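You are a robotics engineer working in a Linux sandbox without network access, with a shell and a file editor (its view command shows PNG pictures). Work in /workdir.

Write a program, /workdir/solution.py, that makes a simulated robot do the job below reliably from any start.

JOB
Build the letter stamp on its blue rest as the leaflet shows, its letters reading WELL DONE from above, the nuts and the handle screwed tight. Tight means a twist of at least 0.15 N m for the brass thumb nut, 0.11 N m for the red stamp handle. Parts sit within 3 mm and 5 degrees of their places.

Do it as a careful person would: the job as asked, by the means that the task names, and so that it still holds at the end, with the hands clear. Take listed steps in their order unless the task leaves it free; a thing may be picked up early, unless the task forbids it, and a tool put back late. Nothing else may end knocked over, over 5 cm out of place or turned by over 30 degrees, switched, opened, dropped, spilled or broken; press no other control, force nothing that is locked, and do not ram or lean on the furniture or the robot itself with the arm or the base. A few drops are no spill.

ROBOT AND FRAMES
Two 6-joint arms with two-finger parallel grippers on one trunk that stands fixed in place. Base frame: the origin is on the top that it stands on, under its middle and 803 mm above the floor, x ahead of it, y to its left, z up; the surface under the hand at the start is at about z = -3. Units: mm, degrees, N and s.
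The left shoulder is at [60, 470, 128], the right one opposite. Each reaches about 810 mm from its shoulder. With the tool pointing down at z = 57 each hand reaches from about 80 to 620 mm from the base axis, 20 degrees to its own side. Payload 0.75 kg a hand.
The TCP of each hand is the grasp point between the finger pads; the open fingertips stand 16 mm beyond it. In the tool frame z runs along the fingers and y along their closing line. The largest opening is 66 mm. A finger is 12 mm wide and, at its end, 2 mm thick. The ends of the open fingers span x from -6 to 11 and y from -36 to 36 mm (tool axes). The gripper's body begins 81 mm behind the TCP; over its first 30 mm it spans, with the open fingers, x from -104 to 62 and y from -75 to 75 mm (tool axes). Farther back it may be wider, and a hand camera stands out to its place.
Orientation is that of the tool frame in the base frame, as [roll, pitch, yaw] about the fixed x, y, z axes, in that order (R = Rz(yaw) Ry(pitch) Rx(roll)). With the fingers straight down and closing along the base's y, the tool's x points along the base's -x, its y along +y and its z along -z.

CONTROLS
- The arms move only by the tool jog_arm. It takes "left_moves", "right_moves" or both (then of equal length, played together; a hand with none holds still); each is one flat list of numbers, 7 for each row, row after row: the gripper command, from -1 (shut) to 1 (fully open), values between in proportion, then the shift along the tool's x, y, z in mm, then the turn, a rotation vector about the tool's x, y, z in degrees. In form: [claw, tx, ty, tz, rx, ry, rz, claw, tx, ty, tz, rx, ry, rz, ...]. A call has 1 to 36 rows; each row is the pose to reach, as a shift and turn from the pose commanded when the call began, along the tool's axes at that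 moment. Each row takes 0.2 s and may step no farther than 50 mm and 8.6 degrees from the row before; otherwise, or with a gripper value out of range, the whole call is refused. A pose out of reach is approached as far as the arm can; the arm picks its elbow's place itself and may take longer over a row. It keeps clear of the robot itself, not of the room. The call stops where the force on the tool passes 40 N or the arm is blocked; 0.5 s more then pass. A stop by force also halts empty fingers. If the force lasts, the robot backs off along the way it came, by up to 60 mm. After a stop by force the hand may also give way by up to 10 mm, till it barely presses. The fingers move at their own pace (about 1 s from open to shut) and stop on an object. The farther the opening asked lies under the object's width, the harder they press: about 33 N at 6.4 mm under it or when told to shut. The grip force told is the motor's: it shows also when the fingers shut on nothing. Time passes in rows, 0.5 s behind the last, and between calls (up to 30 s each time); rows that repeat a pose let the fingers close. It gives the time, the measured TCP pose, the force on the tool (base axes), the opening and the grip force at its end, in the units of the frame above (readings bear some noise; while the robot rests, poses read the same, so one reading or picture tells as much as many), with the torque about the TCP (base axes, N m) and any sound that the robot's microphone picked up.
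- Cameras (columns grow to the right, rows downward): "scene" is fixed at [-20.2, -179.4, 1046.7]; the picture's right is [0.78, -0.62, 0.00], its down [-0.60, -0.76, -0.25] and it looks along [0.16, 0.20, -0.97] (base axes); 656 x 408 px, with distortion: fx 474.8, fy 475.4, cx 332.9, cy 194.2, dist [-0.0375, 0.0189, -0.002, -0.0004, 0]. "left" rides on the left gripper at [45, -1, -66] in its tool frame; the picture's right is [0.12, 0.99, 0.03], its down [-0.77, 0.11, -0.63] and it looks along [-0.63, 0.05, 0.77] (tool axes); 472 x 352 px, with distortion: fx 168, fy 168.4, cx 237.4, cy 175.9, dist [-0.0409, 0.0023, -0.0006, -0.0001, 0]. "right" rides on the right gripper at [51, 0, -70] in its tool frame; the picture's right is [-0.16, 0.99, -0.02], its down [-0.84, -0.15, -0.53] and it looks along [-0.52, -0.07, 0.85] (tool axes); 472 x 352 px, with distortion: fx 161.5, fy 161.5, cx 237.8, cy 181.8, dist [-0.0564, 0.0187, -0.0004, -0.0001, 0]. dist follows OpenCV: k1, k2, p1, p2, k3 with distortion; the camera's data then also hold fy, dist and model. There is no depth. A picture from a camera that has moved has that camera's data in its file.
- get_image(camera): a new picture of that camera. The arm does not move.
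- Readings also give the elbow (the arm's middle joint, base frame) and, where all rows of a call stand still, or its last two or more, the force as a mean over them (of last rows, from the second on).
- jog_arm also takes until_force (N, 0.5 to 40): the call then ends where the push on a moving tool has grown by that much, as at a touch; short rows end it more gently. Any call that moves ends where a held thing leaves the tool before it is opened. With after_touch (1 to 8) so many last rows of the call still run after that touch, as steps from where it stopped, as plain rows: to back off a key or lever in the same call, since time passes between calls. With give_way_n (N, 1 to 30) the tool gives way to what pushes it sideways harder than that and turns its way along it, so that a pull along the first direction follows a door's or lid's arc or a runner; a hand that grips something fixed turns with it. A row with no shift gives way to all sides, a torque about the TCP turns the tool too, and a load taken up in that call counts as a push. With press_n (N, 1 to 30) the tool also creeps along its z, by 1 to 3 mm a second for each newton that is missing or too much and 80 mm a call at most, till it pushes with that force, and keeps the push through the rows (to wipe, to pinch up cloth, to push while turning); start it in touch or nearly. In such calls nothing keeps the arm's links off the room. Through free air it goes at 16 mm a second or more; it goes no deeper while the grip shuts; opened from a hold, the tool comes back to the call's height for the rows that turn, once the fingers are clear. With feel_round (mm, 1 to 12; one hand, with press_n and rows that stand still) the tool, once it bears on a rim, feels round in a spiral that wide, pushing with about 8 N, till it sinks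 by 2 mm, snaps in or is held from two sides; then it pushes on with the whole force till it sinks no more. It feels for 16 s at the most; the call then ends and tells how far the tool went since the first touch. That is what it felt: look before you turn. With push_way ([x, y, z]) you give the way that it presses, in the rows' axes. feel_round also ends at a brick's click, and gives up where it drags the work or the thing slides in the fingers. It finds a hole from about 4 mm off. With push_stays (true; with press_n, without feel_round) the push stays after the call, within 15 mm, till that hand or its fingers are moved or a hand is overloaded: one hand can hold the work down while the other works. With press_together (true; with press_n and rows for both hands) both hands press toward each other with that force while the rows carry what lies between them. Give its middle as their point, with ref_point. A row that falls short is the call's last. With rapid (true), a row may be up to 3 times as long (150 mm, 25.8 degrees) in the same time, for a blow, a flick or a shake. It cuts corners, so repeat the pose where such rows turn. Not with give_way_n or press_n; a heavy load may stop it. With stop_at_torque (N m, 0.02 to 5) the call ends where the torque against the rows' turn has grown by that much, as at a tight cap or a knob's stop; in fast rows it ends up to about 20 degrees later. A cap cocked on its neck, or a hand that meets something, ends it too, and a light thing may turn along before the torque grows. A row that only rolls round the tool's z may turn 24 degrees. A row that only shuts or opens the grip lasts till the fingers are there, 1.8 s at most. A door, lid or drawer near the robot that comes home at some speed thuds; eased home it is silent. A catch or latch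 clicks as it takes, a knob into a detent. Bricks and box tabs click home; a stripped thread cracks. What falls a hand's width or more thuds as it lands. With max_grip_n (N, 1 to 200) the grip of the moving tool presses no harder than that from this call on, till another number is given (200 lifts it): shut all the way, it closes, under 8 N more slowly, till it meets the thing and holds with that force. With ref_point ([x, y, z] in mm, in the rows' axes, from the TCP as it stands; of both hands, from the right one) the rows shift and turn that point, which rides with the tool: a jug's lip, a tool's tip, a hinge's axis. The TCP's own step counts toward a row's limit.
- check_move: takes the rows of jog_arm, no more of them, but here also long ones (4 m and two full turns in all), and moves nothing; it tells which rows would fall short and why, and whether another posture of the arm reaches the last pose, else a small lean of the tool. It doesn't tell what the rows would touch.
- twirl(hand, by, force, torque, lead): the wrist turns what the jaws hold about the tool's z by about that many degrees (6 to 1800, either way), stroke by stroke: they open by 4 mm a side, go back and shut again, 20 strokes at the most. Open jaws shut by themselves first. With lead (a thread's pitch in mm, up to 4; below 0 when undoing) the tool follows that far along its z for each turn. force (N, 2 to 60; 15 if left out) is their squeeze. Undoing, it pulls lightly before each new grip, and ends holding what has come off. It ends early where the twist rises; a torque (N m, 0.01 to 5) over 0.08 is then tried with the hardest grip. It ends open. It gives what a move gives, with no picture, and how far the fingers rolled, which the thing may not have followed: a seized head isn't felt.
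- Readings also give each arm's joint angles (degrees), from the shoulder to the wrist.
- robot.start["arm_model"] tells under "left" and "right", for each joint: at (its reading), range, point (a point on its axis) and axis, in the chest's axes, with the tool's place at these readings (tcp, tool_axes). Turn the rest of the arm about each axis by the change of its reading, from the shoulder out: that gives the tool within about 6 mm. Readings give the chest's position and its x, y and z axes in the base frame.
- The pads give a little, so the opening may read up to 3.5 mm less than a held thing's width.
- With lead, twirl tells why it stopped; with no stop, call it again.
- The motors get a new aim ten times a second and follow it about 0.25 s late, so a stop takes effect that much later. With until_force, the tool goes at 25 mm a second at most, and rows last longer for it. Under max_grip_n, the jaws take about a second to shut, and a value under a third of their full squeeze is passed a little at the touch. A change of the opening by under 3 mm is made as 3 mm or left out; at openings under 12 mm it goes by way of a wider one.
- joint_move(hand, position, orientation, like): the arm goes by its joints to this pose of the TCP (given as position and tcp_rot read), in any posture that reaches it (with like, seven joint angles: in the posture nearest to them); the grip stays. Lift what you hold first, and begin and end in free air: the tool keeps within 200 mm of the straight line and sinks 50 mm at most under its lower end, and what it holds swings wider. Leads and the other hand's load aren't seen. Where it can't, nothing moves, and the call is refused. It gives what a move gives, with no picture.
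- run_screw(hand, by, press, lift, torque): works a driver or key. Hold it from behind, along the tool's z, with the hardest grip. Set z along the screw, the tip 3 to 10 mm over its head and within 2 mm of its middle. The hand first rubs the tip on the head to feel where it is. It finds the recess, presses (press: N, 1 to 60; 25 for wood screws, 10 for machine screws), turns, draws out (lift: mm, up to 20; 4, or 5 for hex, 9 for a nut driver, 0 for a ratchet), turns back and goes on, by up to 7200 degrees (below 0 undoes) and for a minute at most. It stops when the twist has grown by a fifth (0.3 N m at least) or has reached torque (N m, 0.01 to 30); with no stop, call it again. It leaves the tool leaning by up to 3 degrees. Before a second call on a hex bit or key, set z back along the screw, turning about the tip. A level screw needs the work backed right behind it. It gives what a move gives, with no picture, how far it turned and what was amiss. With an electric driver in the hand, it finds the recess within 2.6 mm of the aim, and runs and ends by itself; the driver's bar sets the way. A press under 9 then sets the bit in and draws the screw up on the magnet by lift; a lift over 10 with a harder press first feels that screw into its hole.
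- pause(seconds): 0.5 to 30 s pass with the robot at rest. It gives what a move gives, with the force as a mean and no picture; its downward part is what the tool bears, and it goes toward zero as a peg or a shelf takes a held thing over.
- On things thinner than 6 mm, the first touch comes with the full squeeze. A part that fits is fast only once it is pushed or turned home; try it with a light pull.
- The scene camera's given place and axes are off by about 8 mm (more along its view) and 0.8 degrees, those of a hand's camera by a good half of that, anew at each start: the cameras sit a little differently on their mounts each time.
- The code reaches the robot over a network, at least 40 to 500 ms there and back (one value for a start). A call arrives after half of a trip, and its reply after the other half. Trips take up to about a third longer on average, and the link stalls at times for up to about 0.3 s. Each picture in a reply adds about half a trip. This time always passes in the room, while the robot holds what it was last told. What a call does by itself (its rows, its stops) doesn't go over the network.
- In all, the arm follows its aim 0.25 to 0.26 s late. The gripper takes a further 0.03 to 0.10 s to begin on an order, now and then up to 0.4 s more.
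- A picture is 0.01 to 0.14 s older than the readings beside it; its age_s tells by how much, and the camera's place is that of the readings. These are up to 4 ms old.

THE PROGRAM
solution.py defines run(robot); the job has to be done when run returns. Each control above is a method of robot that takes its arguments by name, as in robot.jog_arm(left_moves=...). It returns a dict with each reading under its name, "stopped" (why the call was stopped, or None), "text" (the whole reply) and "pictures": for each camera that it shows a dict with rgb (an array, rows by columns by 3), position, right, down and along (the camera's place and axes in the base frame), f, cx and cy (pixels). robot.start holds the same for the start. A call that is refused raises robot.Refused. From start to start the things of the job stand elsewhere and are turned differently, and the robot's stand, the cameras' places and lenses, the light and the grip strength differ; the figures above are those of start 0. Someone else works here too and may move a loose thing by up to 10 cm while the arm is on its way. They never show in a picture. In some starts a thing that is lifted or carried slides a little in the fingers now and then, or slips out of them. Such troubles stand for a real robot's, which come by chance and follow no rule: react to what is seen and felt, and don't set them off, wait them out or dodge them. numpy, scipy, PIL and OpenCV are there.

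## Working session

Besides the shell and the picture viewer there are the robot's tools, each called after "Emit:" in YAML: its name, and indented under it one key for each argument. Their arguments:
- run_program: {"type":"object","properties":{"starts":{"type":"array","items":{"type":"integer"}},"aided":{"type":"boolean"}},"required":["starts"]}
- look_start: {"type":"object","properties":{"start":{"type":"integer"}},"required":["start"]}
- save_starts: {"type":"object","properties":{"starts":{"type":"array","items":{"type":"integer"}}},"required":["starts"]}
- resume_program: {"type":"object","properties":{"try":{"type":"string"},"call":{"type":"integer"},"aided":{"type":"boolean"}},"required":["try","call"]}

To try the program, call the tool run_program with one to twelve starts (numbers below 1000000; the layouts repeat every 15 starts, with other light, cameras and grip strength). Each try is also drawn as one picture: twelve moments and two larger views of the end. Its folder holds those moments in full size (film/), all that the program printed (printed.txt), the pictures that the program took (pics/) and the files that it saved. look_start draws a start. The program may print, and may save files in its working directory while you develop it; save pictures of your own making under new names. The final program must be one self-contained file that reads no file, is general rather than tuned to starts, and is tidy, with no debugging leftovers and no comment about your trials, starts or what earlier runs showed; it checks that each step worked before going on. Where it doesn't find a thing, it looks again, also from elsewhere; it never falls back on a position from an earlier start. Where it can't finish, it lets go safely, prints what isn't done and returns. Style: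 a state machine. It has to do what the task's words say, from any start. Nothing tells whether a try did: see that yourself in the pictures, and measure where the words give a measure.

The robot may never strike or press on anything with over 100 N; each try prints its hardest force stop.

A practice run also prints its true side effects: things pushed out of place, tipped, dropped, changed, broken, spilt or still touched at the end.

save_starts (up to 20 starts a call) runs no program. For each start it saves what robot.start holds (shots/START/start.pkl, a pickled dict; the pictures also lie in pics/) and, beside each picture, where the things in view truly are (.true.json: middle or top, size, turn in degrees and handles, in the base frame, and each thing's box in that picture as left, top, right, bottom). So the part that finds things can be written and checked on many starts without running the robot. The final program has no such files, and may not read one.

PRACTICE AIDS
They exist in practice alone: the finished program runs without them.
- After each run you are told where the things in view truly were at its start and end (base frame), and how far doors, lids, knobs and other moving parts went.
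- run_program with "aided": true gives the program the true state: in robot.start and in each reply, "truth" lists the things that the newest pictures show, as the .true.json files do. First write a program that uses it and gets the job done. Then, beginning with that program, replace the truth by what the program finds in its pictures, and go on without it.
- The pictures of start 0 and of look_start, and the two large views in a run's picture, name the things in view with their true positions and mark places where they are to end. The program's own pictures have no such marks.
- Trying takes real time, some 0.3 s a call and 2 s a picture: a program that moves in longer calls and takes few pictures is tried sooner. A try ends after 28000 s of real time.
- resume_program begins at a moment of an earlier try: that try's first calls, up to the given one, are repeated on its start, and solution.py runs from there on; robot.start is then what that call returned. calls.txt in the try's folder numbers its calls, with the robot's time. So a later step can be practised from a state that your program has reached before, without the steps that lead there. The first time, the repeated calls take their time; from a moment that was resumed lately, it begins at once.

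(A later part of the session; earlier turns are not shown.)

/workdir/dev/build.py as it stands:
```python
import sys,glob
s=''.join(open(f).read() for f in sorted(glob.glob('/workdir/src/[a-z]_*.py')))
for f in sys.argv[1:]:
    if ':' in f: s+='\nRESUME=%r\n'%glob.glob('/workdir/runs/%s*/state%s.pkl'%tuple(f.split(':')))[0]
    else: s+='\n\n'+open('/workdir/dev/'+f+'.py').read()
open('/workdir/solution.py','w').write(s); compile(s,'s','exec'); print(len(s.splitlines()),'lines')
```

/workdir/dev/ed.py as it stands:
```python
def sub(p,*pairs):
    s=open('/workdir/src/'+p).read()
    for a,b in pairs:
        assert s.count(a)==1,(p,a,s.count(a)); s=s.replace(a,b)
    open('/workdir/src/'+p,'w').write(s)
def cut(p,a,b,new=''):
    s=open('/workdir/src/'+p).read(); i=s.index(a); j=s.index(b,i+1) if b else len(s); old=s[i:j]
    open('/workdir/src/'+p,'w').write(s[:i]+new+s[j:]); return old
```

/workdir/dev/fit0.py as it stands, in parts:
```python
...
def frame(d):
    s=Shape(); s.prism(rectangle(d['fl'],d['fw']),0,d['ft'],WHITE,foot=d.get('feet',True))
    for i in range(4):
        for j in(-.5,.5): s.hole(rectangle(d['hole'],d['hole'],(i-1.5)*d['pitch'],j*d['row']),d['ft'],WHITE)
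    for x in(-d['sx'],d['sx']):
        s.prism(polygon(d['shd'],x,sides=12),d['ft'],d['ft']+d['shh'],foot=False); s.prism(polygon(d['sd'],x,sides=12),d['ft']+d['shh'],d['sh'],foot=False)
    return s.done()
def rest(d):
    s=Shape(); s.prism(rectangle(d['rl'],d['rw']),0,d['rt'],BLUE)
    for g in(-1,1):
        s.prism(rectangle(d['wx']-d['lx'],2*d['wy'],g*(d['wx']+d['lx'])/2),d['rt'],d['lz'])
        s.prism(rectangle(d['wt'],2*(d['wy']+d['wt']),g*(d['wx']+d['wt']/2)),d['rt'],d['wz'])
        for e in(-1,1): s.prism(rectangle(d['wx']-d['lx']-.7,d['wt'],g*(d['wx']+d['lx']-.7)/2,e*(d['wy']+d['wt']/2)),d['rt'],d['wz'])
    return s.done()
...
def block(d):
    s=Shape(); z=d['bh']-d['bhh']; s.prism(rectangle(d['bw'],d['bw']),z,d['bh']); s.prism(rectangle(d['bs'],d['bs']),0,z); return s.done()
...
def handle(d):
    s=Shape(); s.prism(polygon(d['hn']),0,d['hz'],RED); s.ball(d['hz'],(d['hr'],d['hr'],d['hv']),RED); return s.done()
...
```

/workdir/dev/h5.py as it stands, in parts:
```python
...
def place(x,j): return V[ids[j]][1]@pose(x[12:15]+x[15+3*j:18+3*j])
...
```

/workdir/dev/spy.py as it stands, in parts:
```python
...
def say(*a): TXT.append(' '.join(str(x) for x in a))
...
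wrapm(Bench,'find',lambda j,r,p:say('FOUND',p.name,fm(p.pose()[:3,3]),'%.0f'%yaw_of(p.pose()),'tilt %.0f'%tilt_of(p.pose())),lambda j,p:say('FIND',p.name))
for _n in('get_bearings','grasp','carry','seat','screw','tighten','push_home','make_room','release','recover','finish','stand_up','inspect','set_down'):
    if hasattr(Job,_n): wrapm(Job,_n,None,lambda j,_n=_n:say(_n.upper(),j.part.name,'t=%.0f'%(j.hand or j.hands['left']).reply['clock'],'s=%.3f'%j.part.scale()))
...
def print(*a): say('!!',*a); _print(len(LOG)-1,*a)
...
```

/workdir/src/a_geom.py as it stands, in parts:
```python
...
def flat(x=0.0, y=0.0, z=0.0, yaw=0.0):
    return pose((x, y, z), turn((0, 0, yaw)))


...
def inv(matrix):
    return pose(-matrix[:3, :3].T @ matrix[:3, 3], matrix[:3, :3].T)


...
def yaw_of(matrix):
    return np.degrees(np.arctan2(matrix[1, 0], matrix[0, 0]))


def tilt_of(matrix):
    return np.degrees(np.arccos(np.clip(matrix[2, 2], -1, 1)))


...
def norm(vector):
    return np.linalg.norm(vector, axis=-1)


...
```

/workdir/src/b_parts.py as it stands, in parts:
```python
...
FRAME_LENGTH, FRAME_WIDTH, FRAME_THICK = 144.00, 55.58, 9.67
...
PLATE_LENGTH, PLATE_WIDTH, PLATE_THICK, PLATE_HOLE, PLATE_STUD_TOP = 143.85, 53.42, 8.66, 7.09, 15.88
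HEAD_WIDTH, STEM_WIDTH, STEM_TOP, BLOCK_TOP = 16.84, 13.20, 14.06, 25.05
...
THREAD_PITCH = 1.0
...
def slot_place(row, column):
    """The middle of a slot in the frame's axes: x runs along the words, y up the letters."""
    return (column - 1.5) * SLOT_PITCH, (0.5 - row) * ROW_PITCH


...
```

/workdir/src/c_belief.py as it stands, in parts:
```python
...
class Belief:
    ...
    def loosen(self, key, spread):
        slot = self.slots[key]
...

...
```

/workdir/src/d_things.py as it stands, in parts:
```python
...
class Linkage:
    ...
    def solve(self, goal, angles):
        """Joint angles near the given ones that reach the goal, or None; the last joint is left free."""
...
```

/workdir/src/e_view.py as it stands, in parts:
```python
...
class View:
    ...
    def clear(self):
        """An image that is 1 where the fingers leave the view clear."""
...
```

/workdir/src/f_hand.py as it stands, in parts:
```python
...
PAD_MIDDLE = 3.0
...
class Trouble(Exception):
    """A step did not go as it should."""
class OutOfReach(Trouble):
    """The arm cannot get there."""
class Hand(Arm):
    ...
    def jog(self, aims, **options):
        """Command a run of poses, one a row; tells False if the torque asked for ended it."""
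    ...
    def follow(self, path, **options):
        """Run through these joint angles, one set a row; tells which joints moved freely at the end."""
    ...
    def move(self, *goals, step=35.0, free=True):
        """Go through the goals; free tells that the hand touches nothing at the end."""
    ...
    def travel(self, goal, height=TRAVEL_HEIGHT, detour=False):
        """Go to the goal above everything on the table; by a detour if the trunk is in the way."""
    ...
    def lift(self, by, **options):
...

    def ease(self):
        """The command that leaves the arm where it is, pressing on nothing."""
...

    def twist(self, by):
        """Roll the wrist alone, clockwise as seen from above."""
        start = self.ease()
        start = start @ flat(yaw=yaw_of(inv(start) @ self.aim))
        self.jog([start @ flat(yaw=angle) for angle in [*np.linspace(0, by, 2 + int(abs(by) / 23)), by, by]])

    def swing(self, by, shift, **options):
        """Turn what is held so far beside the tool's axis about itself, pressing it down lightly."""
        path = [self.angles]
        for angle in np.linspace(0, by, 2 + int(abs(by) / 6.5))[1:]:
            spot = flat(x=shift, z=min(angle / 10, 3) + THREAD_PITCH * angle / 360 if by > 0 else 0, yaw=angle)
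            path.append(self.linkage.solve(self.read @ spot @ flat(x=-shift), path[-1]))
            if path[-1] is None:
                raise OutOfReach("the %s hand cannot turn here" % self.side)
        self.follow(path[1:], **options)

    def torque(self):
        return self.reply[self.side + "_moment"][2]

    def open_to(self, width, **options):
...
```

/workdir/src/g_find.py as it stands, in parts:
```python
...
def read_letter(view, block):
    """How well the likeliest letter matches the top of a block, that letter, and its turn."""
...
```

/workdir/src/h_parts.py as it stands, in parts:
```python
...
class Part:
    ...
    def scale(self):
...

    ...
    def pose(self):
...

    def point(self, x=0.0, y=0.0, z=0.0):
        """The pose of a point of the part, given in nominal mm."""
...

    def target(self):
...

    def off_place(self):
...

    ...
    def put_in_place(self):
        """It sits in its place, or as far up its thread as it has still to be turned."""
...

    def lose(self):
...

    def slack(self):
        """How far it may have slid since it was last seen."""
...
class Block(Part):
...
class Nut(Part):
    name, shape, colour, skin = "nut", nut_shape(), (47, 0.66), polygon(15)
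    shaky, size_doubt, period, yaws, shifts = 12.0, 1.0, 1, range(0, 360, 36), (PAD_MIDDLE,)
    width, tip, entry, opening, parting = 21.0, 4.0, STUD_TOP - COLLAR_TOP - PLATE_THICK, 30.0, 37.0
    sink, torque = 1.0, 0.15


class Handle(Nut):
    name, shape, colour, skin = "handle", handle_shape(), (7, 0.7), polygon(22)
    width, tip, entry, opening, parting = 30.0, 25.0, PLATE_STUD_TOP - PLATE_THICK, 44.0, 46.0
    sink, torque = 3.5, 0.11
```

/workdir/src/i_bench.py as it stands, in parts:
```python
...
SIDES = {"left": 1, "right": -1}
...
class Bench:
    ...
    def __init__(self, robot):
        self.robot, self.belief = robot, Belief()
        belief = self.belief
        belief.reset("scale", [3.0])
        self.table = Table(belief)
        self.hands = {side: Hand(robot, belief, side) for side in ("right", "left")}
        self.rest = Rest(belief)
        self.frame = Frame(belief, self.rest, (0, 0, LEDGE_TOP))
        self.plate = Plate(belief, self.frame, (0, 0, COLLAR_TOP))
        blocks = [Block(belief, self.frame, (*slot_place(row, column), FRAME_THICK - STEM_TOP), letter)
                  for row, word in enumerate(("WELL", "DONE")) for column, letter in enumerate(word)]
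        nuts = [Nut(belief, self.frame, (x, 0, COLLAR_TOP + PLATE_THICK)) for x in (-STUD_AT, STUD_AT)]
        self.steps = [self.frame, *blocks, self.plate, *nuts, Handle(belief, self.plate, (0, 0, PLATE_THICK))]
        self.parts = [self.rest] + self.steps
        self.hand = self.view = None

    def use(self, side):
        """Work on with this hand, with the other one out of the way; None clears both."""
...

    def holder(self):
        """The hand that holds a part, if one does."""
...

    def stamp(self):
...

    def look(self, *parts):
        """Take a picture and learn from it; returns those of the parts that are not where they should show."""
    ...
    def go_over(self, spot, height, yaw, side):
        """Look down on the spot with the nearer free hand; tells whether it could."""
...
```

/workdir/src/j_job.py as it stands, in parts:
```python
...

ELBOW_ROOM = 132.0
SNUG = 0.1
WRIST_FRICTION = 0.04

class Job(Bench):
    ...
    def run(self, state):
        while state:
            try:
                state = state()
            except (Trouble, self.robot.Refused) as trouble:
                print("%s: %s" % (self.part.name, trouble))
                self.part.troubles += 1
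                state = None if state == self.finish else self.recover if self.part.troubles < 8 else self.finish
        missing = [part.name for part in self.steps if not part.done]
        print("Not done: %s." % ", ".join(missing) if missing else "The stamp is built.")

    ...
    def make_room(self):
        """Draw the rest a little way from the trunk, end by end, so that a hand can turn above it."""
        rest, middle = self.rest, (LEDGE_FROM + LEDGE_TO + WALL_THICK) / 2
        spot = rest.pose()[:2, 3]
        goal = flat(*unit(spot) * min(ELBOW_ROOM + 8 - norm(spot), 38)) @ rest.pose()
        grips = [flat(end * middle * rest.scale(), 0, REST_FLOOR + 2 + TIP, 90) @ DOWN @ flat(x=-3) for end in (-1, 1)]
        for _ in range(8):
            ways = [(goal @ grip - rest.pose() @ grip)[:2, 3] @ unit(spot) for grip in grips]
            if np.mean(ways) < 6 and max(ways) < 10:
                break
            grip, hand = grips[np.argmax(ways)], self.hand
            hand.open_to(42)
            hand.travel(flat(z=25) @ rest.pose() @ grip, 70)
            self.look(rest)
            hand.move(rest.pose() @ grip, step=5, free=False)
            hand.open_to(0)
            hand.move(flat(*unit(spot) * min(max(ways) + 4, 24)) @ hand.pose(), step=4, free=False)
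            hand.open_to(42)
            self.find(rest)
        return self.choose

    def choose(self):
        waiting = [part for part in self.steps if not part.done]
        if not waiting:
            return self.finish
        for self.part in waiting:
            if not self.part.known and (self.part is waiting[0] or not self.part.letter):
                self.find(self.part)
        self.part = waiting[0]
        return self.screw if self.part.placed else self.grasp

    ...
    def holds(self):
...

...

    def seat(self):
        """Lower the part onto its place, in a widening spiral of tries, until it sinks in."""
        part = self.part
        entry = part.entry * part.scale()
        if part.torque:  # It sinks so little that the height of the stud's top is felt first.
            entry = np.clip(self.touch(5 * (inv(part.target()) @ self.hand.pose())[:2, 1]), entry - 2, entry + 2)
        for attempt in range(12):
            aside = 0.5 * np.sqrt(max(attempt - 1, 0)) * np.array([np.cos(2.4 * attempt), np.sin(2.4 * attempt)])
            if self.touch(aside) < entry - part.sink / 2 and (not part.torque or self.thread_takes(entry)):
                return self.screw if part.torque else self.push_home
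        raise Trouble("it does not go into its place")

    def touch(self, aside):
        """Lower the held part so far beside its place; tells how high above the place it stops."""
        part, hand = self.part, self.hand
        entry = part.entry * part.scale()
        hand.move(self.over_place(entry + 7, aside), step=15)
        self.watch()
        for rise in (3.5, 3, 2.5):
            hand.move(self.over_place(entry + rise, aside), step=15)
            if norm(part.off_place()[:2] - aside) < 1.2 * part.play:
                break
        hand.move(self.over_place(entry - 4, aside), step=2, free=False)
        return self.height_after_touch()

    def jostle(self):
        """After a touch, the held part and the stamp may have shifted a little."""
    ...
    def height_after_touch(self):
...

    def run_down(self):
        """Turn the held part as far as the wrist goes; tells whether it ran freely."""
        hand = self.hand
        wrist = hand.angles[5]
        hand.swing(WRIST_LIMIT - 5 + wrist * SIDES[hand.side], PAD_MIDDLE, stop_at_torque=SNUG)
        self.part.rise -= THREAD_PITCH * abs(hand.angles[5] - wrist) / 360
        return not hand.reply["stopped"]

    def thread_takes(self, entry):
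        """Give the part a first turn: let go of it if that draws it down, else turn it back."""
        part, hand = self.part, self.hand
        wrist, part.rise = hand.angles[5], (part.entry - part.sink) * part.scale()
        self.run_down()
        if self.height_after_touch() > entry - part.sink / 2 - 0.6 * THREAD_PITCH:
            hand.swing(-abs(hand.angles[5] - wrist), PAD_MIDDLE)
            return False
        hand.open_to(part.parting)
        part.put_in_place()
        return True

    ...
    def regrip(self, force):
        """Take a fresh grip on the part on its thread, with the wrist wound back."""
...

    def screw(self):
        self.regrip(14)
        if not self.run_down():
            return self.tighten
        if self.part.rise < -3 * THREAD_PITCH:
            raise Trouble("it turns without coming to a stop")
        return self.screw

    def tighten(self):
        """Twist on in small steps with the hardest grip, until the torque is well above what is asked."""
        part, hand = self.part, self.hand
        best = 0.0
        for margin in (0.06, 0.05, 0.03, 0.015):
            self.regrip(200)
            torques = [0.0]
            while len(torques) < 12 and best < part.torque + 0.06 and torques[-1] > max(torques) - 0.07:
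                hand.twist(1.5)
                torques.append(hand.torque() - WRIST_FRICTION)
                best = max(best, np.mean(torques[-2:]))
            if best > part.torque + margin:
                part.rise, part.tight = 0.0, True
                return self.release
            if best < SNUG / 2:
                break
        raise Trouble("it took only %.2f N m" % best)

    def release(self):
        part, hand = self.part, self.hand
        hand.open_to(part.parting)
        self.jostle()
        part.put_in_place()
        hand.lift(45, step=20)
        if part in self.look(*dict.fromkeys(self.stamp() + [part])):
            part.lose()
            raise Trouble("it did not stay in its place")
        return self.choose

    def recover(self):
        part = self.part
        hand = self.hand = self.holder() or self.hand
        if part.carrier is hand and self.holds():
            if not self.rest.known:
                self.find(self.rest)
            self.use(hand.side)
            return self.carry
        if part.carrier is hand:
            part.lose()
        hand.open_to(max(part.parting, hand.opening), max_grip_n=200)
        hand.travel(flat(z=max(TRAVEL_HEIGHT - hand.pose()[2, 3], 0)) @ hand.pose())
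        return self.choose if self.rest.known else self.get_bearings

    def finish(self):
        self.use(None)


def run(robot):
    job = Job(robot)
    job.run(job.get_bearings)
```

View /workdir/v/a.png

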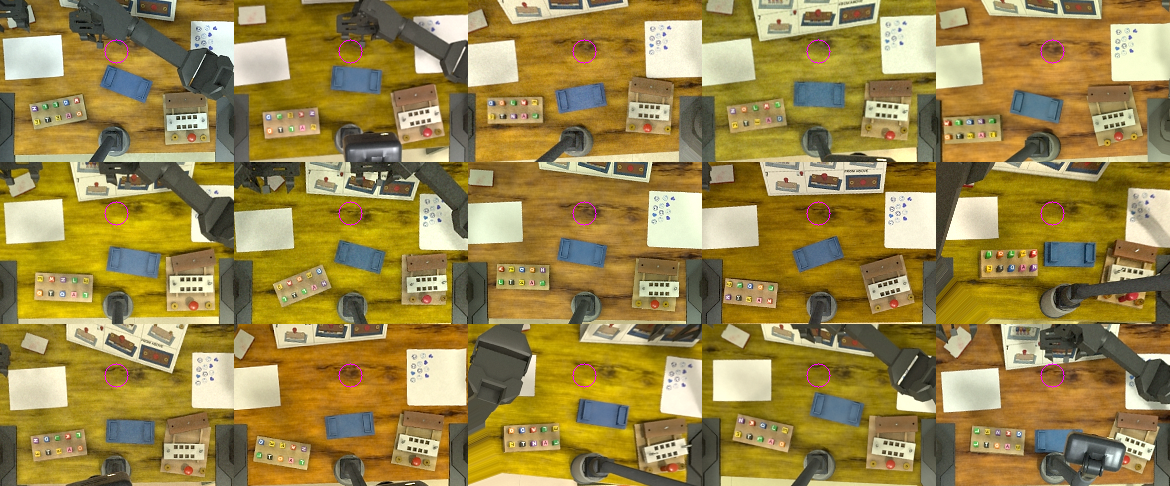

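```bash
cd /workdir && cat > /tmp/e.py <<'E'
exec(open('/workdir/dev/ed.py').read())
cut('f_hand.py','    def twist(self','    def torque(self','''    def twist(self, by):
        """Roll the wrist alone, clockwise as seen from above."""
        start = self.ease()
        start = start @ flat(yaw=yaw_of(inv(start) @ self.aim))
        self.jog([start @ flat(yaw=angle) for angle in np.linspace(0, by, 3 + int(abs(by) / 23))[1:]])

    def swing(self, by, rate, **options):
        """Turn what the pads hold about its own axis, pressing it down lightly if clockwise."""
        path = [self.angles]
        for angle in np.linspace(0, by, 2 + int(abs(by) / rate))[1:]:
            depth = min(angle / 10, 3) + THREAD_PITCH * angle / 360 if by > 0 else 0
            path.append(self.linkage.solve(self.read @ flat(PAD_MIDDLE, 0, depth, angle) @ flat(-PAD_MIDDLE), path[-1]))
            if path[-1] is None:
                raise OutOfReach("the %s hand cannot turn here" % self.side)
        self.follow(path[1:], rapid=rate > 8, **options)

''')
sub('h_parts.py',('sink, torque = 1.0, 0.15','sink, torque, notch = 1.2, 0.15, 6.0'),('sink, torque = 3.5, 0.11','sink, torque, notch = 3.5, 0.11, 2.0'))
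sub('i_bench.py',('''        blocks = [Block(belief, self.frame, (*slot_place(row, column), FRAME_THICK - STEM_TOP), letter)
                  for row, word in enumerate(("WELL", "DONE")) for column, letter in enumerate(word)]
        nuts = [''','''        self.blocks = [Block(belief, self.frame, (*slot_place(row, column), FRAME_THICK - STEM_TOP), letter)
                       for row, word in enumerate(("WELL", "DONE")) for column, letter in enumerate(word)]
        self.nuts = ['''),
('''        self.steps = [self.frame, *blocks, self.plate, *nuts, Handle(belief, self.plate, (0, 0, PLATE_THICK))]
''','''        self.handle = Handle(belief, self.plate, (0, 0, PLATE_THICK))
        self.steps = [self.frame, *self.blocks, self.plate, *self.nuts, self.handle]
'''))
cut('j_job.py','    def seat(self','    def touch(self','''    def seat(self):
        """Lower the part onto its place, in a widening spiral of tries, until it sinks in."""
        part = self.part
        entry = part.entry * part.scale()
        for attempt in range(12):
            height = self.touch(0.5 * np.sqrt(max(attempt - 1, 0)) * np.array([np.cos(2.4 * attempt), np.sin(2.4 * attempt)]))
            if not part.torque and height < entry - part.sink / 2:
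                return self.push_home
            if part.torque and height < entry + 0.6 - part.sink / 3 and self.thread_takes():
                return self.screw
        raise Trouble("it does not go into its place")

''')
sub('j_job.py',('def run_down(self):','def run_down(self, rate):'),('* SIDES[hand.side], PAD_MIDDLE, stop_at','* SIDES[hand.side], rate, stop_at'),
('def thread_takes(self, entry):','def thread_takes(self):'),('''        self.run_down()
        if self.height_after_touch() > entry - part.sink / 2 - 0.6 * THREAD_PITCH:
            hand.swing(-abs(hand.angles[5] - wrist), PAD_MIDDLE)''','''        self.run_down(SLOW)
        if self.height_after_touch() > (part.entry * part.scale() + part.rise) / 2:
            hand.swing(-abs(hand.angles[5] - wrist), BRISK)'''),('SNUG = 0.1\n','SLOW, BRISK = 7.5, 15.0\nSNUG = 0.1\n'))
cut('j_job.py','    def screw(self','    def recover(self','''    def screw(self):
        part = self.part
        self.regrip(14)
        free = self.run_down(BRISK if part.rise > 2.3 * THREAD_PITCH else SLOW)
        return self.screw if free and part.rise > -THREAD_PITCH else self.tighten

    def tighten(self):
        """Twist on by notches with the hardest grip, until the torque is well above what is asked."""
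        part, hand = self.part, self.hand
        peaks = []
        while len(peaks) < 8 and not part.tight:
            self.regrip(200)
            torques = [0.0, 0.0]
            while len(torques) < 14 and not part.tight:
                hand.twist(part.notch)
                torques.append(hand.torque() - WRIST_FRICTION)
                part.tight = np.mean(torques[-3:]) > part.torque + 0.055 or torques[-1] > part.torque + 0.1
            peaks.append(np.convolve(torques, (0.5, 0.5)).max())
            part.tight |= sum(peak > part.torque + 0.025 for peak in peaks) > 2  # The grip gives no more.
            if peaks[-1] < SNUG / 2 and part.rise > -3 * THREAD_PITCH:
                return self.screw
        if not part.tight:
            raise Trouble("it takes only %.2f N m" % max(peaks))
        part.rise = 0.0
        return self.centre if part is self.handle else self.release

    def tighten_again(self):
        """Drawing down the second nut has levelled the plate under the first."""
        self.part = self.nuts[0]
        self.part.tight = False
        return self.tighten

    def centre(self):
        """The frame has some play on its ledges: slide the stamp to their middle by its handle."""
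        for _ in range(4):
            self.belief.loosen(self.frame, self.frame.slack() / 2)
            self.look(*self.stamp())
            way = (self.frame.target() - self.frame.pose())[:2, 3]
            if norm(way) < 1.3:
                break
            self.hand.move(flat(*way) @ self.hand.pose(), free=False)
        return self.release

    def release(self):
        part, hand = self.part, self.hand
        hand.open_to(part.parting)
        self.jostle()
        part.put_in_place()
        hand.lift(45, step=20)
        if part in self.look(*dict.fromkeys(self.stamp() + [part])) and not part.tight:
            part.lose()
            raise Trouble("it did not stay in its place")
        if part.letter and all(block.placed for block in self.blocks):
            return self.check_letters
        return self.tighten_again if part is self.nuts[1] else self.choose

    def check_letters(self):
        """Before the plate covers them, each letter has to be seen upright in its slot."""
        doubtful = self.blocks
        for x, yaw in ((0, 0), (-25, 30), (25, -30)):
            if doubtful and self.go_over(self.frame.point(x)[:2, 3], 100, yaw_of(self.frame.pose()) + 90 + yaw, "left"):
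                missing = self.look(*self.stamp(), *doubtful)
                doubtful = [block for block in doubtful
                            if block in missing or read_letter(self.view, block)[1:] != (block.letter, 0)]
        for self.part in doubtful:
            self.part.lose()
        if doubtful:
            raise Trouble("it is not upright in its slot")
        return self.choose

    def check_stamp(self):
        """Measure from two sides how far the parts on top sit from their places."""
        parts = [self.frame, self.plate, *self.nuts, self.handle]
        for part in parts:
            self.belief.loosen(part, (1, 1, 1, 0.5, 0.5, 1))
        for yaw in (-35, 35):
            if self.go_over(self.rest.pose()[:2, 3], 125, yaw_of(self.rest.pose()) + 90 + yaw, "right"):
                self.look(self.rest, *parts)
        self.part = self.handle
        if norm(self.frame.off_place()[:2]) > 2.4 and self.handle.troubles < PATIENCE:
            self.handle.troubles += 3
            self.regrip(200)
            return self.centre
        for part in parts:
            if norm(part.off_place()) > 3 or tilt_of(part.pose()) > 5:
                print("The %s sits %.1f mm from its place." % (part.name, norm(part.off_place())))
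        return self.finish

''')
cut('j_job.py','    def finish(self','def run(robot)','''    def finish(self):
        """Set down what is still held, beyond the rest, and take both hands clear."""
        part, hand = self.part, self.holder() or self.hand
        if part.carrier is hand and self.holds():
            spot = (self.rest.point(y=90) if self.rest.known else self.table.pose() @ flat(300, yaw=-90)) @ flat(yaw=self.yaw)
            hand.travel(flat(z=20) @ spot @ inv(part.pose()) @ hand.pose())
            hand.lift(-21, step=4, free=False)
        if hand:
            hand.open_to(max(part.parting, hand.opening))
        self.use(None)


''')
sub('j_job.py',('''        if not waiting:
            return self.finish''','''        if not waiting:
            return self.check_stamp'''),('self.part.troubles < 8','self.part.troubles < PATIENCE'),('ELBOW_ROOM = 132.0\n','PATIENCE = 8\nELBOW_ROOM = 132.0\n'),
('min(max(ways) + 4, 24)','min(max(ways) + 12, 32)'),('''            grip, hand = grips[np.argmax(ways)], self.hand
''','''            self.use(rest.side)
            grip, hand = grips[np.argmax(ways)], self.hand
'''))
s=open('/workdir/dev/spy.py').read().replace("'make_room',","'make_room','centre','check_letters','check_stamp',"); open('/workdir/dev/spy.py','w').write(s)
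E
python /tmp/e.py; python dev/build.py spy; cat > dev/sum.py <<'E'
import sys,glob,re
for run in sys.argv[1:]:
  for d in sorted(glob.glob(f'/workdir/runs/{run}*')):
    T=open(d+'/say.txt').read(); print('==',d.split('/')[-1],'grip',re.findall(r'claw \d+ 0 \S+ (\S+)',T)[:1])
    S=re.split(r'\n(?=[A-Z_]{4,} )',T); o=[]
    for s in S:
        h=s.split('\n')[0].split()
        if h[0]=='SEAT': o.append('%s%d'%(h[-3][:2],s.count(' look')//2))
        if h[0]=='PUSH_HOME': o[-1]+='(%s)'%re.findall(r'off \(\S+ \S+ (\S+)\)',s)[-1] if 'off' in s else '(?)'
        if h[0]=='SCREW': o[-1]+='.'
        if h[0]=='TIGHTEN': o.append('T['+'|'.join('%d:%s'%(len(m),','.join(x[2:] for x in sorted(m,key=float)[-2:])) for m in [re.findall(r'twist \d+ [26] j7 \S+ M (\S+)',r) for r in re.split(r'claw \d+ 0 ',s)[1:]])+']')
        if h[0]=='RECOVER': o.append('!')
    print(' ',*o)
E
```

```text
1647 lines
```

Emit:
run_program:
  starts: [20,21,22]
  aided: true

```text
start 20: the program ran to its end; ended at 1511 s after 711 calls; force stops 0; side effects: none; picture: runs/024_start20/film.png
truly, at the start (base frame, mm): blue stamp rest middle [157.0, -57.0, 8.0], turned -99.0 degrees; white letter frame middle [74.0, -257.0, 34.0], turned 90.0 degrees; red letter block middle [95.0, 230.0, 19.0], turned 89.0 degrees; yellow letter block middle [89.0, 110.0, 19.0], turned -9.0 degrees; green letter block middle [39.0, 113.0, 19.0], turned 87.0 degrees; green letter block middle [91.0, 150.0, 19.0], turned -88.0 degrees; blue letter block middle [43.0, 193.0, 19.0], turned -9.0 degrees; orange letter block middle [48.0, 273.0, 19.0], turned 175.0 degrees; purple letter block middle [93.0, 190.0, 19.0], turned 0.0 degrees; yellow letter block middle [98.0, 270.0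, 19.0], turned 177.0 degrees; brown back plate middle [156.0, -267.0, 23.0], turned 100.0 degrees; brass thumb nut middle [-2.0, -199.0, 11.0], turned -157.0 degrees; brass thumb nut middle [-1.0, -319.0, 11.0], turned -112.0 degrees; red stamp handle middle [-2.0, -259.0, 27.0], turned -37.0 degrees; letter stamp leaflet middle [488.0, -52.0, 123.0], turned -84.0 degrees; blank white sheet middle [308.0, 299.0, -3.0], its own corners [[228.0, 399.0, -1.0], [240.0, 190.0, 0.0], [387.0, 198.0, -3.0], [376.0, 408.0, -3.0]], 100% lying open
truly, at the end (base frame, mm): blue stamp rest middle [157.0, -57.0, 8.0], turned -99.0 degrees; white letter frame middle [156.0, -57.0, 32.0], turned 81.0 degrees; red letter block middle [178.0, -29.0, 21.0], turned -99.0 degrees; yellow letter block middle [134.0, -85.0, 22.0], turned -99.0 degrees; green letter block middle [168.0, -91.0, 22.0], turned -99.0 degrees; green letter block middle [171.0, -71.0, 22.0], turned -99.0 degrees; blue letter block middle [145.0, -24.0, 21.0], turned -100.0 degrees; orange letter block middle [141.0, -44.0, 22.0], turned 81.0 degrees; purple letter block middle [138.0, -65.0, 22.0], turned -99.0 degrees; yellow letter block middle [175.0, -50.0, 22.0], turned -99.0 degrees; brown back plate middle [156.0, -56.0, 43.0], turned 80.0 degrees; brass thumb nut middle [146.0, -116.0, 50.0], turned 70.0 degrees; brass thumb nut middle [166.0, 2.0, 50.0], turned 80.0 degrees; red stamp handle middle [156.0, -56.0, 66.0], turned 75.0 degrees; blank white sheet middle [308.0, 299.0, -3.0], its own corners [[228.0, 399.0, -1.0], [240.0, 190.0, 0.0], [387.0, 198.0, -3.0], [376.0, 408.0, -3.0]], 100% lying open; stamped sheet middle [327.0, -375.0, -3.0], its own corners [[231.0, -267.0, -1.0], [222.0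, -479.0, -3.0], [427.0, -485.0, 0.0], [430.0, -270.0, -3.0]], 100% lying open
truly, parts that move: red ink pad lid turns from 0 (shut) to 178 (open) degrees: -0 at the start, -0 to -0 on the way, -0 at the end
711 The stamp is built.
calls 712 pics 207 (1827 140) real 2024 cpu 55

start 21: the program ran to its end; ended at 1005 s after 548 calls; force stops 0; side effects: none; picture: runs/024_start21/film.png
truly, at the start (base frame, mm): blue stamp rest middle [185.0, -26.0, 5.0], turned -104.0 degrees; white letter frame middle [86.0, -262.0, 29.0], turned 94.0 degrees; red letter block middle [83.0, 224.0, 15.0], turned -65.0 degrees; yellow letter block middle [112.0, 154.0, 15.0], turned 23.0 degrees; green letter block middle [54.0, 171.0, 15.0], turned 115.0 degrees; green letter block middle [26.0, 241.0, 15.0], turned 112.0 degrees; blue letter block middle [126.0, 120.0, 15.0], turned 117.0 degrees; orange letter block middle [98.0, 189.0, 15.0], turned 28.0 degrees; purple letter block middle [83.0, 102.0, 15.0], turned 118.0 degrees; yellow letter block middle [69.0, 258.0, 15.0], turned -63.0 degrees; brown back plate middle [163.0, -263.0, 19.0], turned -84.0 degrees; brass thumb nut middle [31.0, -216.0, 8.0], turned -120.0 degrees; brass thumb nut middle [37.0, -327.0, 8.0], turned 102.0 degrees; red stamp handle middle [30.0, -258.0, 22.0], turned -129.0 degrees; letter stamp leaflet middle [492.0, -29.0, 117.0], turned -93.0 degrees; blank white sheet middle [280.0, 322.0, -5.0], its own corners [[198.0, 421.0, -3.0], [215.0, 212.0, -2.0], [362.0, 224.0, -6.0], [345.0, 433.0, -6.0]], 100% lying open
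truly, at the end (base frame, mm): blue stamp rest middle [185.0, -26.0, 5.0], turned -104.0 degrees; white letter frame middle [185.0, -26.0, 28.0], turned 76.0 degrees; red letter block middle [207.0, -2.0, 18.0], turned -104.0 degrees; yellow letter block middle [162.0, -50.0, 18.0], turned -103.0 degrees; green letter block middle [198.0, -39.0, 18.0], turned -104.0 degrees; green letter block middle [193.0, -58.0, 18.0], turned -105.0 degrees; blue letter block middle [176.0, 6.0, 18.0], turned -104.0 degrees; orange letter block middle [172.0, -12.0, 18.0], turned -104.0 degrees; purple letter block middle [167.0, -31.0, 18.0], turned -104.0 degrees; yellow letter block middle [202.0, -20.0, 18.0], turned -105.0 degrees; brown back plate middle [184.0, -25.0, 38.0], turned -104.0 degrees; brass thumb nut middle [171.0, -80.0, 45.0], turned 79.0 degrees; brass thumb nut middle [198.0, 29.0, 44.0], turned -12.0 degrees; red stamp handle middle [184.0, -25.0, 59.0], turned -43.0 degrees; blank white sheet middle [280.0, 322.0, -5.0], its own corners [[198.0, 421.0, -3.0], [215.0, 212.0, -2.0], [362.0, 224.0, -6.0], [345.0, 433.0, -6.0]], 100% lying open; stamped sheet middle [316.0, -350.0, -5.0], its own corners [[218.0, -245.0, -3.0], [215.0, -457.0, -6.0], [419.0, -458.0, -2.0], [417.0, -243.0, -6.0]], 100% lying open
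truly, parts that move: red ink pad lid turns from 0 (shut) to 178 (open) degrees: -0 at the start, -0 to -0 on the way, -0 at the end
548 The stamp is built.
calls 549 pics 162 (1245 74) real 1360 cpu 41

start 22: the program ran to its end; ended at 1330 s after 663 calls; force stops 0; side effects: none; picture: runs/024_start22/film.png
truly, at the start (base frame, mm): blue stamp rest middle [198.0, 14.0, 2.0], turned -101.0 degrees; white letter frame middle [60.0, -261.0, 27.0], turned 88.0 degrees; red letter block middle [137.0, 302.0, 13.0], turned -176.0 degrees; yellow letter block middle [88.0, 229.0, 13.0], turned -6.0 degrees; green letter block middle [85.0, 155.0, 13.0], turned -177.0 degrees; green letter block middle [91.0, 303.0, 13.0], turned -92.0 degrees; blue letter block middle [134.0, 227.0, 13.0], turned 174.0 degrees; orange letter block middle [133.0, 190.0, 13.0], turned -2.0 degrees; purple letter block middle [131.0, 153.0, 13.0], turned -94.0 degrees; yellow letter block middle [136.0, 264.0, 13.0], turned -178.0 degrees; brown back plate middle [140.0, -258.0, 17.0], turned 84.0 degrees; brass thumb nut middle [10.0, -188.0, 6.0], turned 36.0 degrees; brass thumb nut middle [6.0, -286.0, 6.0], turned 53.0 degrees; red stamp handle middle [4.0, -244.0, 20.0], turned 74.0 degrees; letter stamp leaflet middle [569.0, -45.0, 119.0], turned -98.0 degrees; pink letter block middle [86.0, 192.0, 13.0], turned -92.0 degrees
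truly, at the end (base frame, mm): blue stamp rest middle [199.0, 15.0, 2.0], turned -101.0 degrees; white letter frame middle [198.0, 16.0, 25.0], turned 79.0 degrees; red letter block middle [220.0, 41.0, 15.0], turned -101.0 degrees; yellow letter block middle [216.0, 23.0, 15.0], turned -101.0 degrees; green letter block middle [209.0, -16.0, 15.0], turned -100.0 degrees; green letter block middle [212.0, 4.0, 15.0], turned -101.0 degrees; blue letter block middle [188.0, 47.0, 15.0], turned -101.0 degrees; orange letter block middle [185.0, 29.0, 15.0], turned -100.0 degrees; purple letter block middle [181.0, 9.0, 15.0], turned 79.0 degrees; yellow letter block middle [177.0, -10.0, 15.0], turned -100.0 degrees; brown back plate middle [198.0, 16.0, 35.0], turned 79.0 degrees; brass thumb nut middle [188.0, -39.0, 42.0], turned -103.0 degrees; brass thumb nut middle [209.0, 71.0, 41.0], turned -10.0 degrees; red stamp handle middle [198.0, 16.0, 56.0], turned 34.0 degrees; stamped sheet middle [315.0, -336.0, -8.0], its own corners [[221.0, -225.0, -5.0], [208.0, -437.0, -8.0], [412.0, -448.0, -4.0], [421.0, -234.0, -8.0]], 100% lying open; blank white sheet middle [313.0, 338.0, -8.0], its own corners [[237.0, 441.0, -5.0], [242.0, 231.0, -4.0], [390.0, 235.0, -8.0], [384.0, 445.0, -8.0]], 100% lying open
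truly, parts that move: red ink pad lid turns from 0 (shut) to 178 (open) degrees: -0 at the start, -0 to -0 on the way, -0 at the end
462 nut: the fingers did not close on it
466 nut: it is no longer where it lay
661 The handle sits 3.2 mm from its place.
663 The stamp is built.
calls 664 pics 201 (1460 125) real 1634 cpu 49
```

```bash
cd /workdir && ls && ls runs | tail -8 && wc -l src/*.py && OMP_NUM_THREADS=1 python dev/sum.py 024 2>&1 | head -100
```

```text
dev
pics
runs
shots
solution.py
src
start0
v
019_start14
020_start14
021_start14
022_start14
023_start14
024_start20
024_start21
024_start22
  210 src/a_geom.py
  123 src/b_parts.py
   63 src/c_belief.py
  120 src/d_things.py
  147 src/e_view.py
  183 src/f_hand.py
   89 src/g_find.py
  122 src/h_parts.py
  155 src/i_bench.py
  360 src/j_job.py
 1572 total
== 024_start20 grip ['32.9']
Traceback (most recent call last):
  File "/workdir/dev/sum.py", line 8, in <module>
    if h[0]=='SEAT': o.append('%s%d'%(h[-3][:2],s.count(' look')//2))
       ~^^^
IndexError: list index out of range
```

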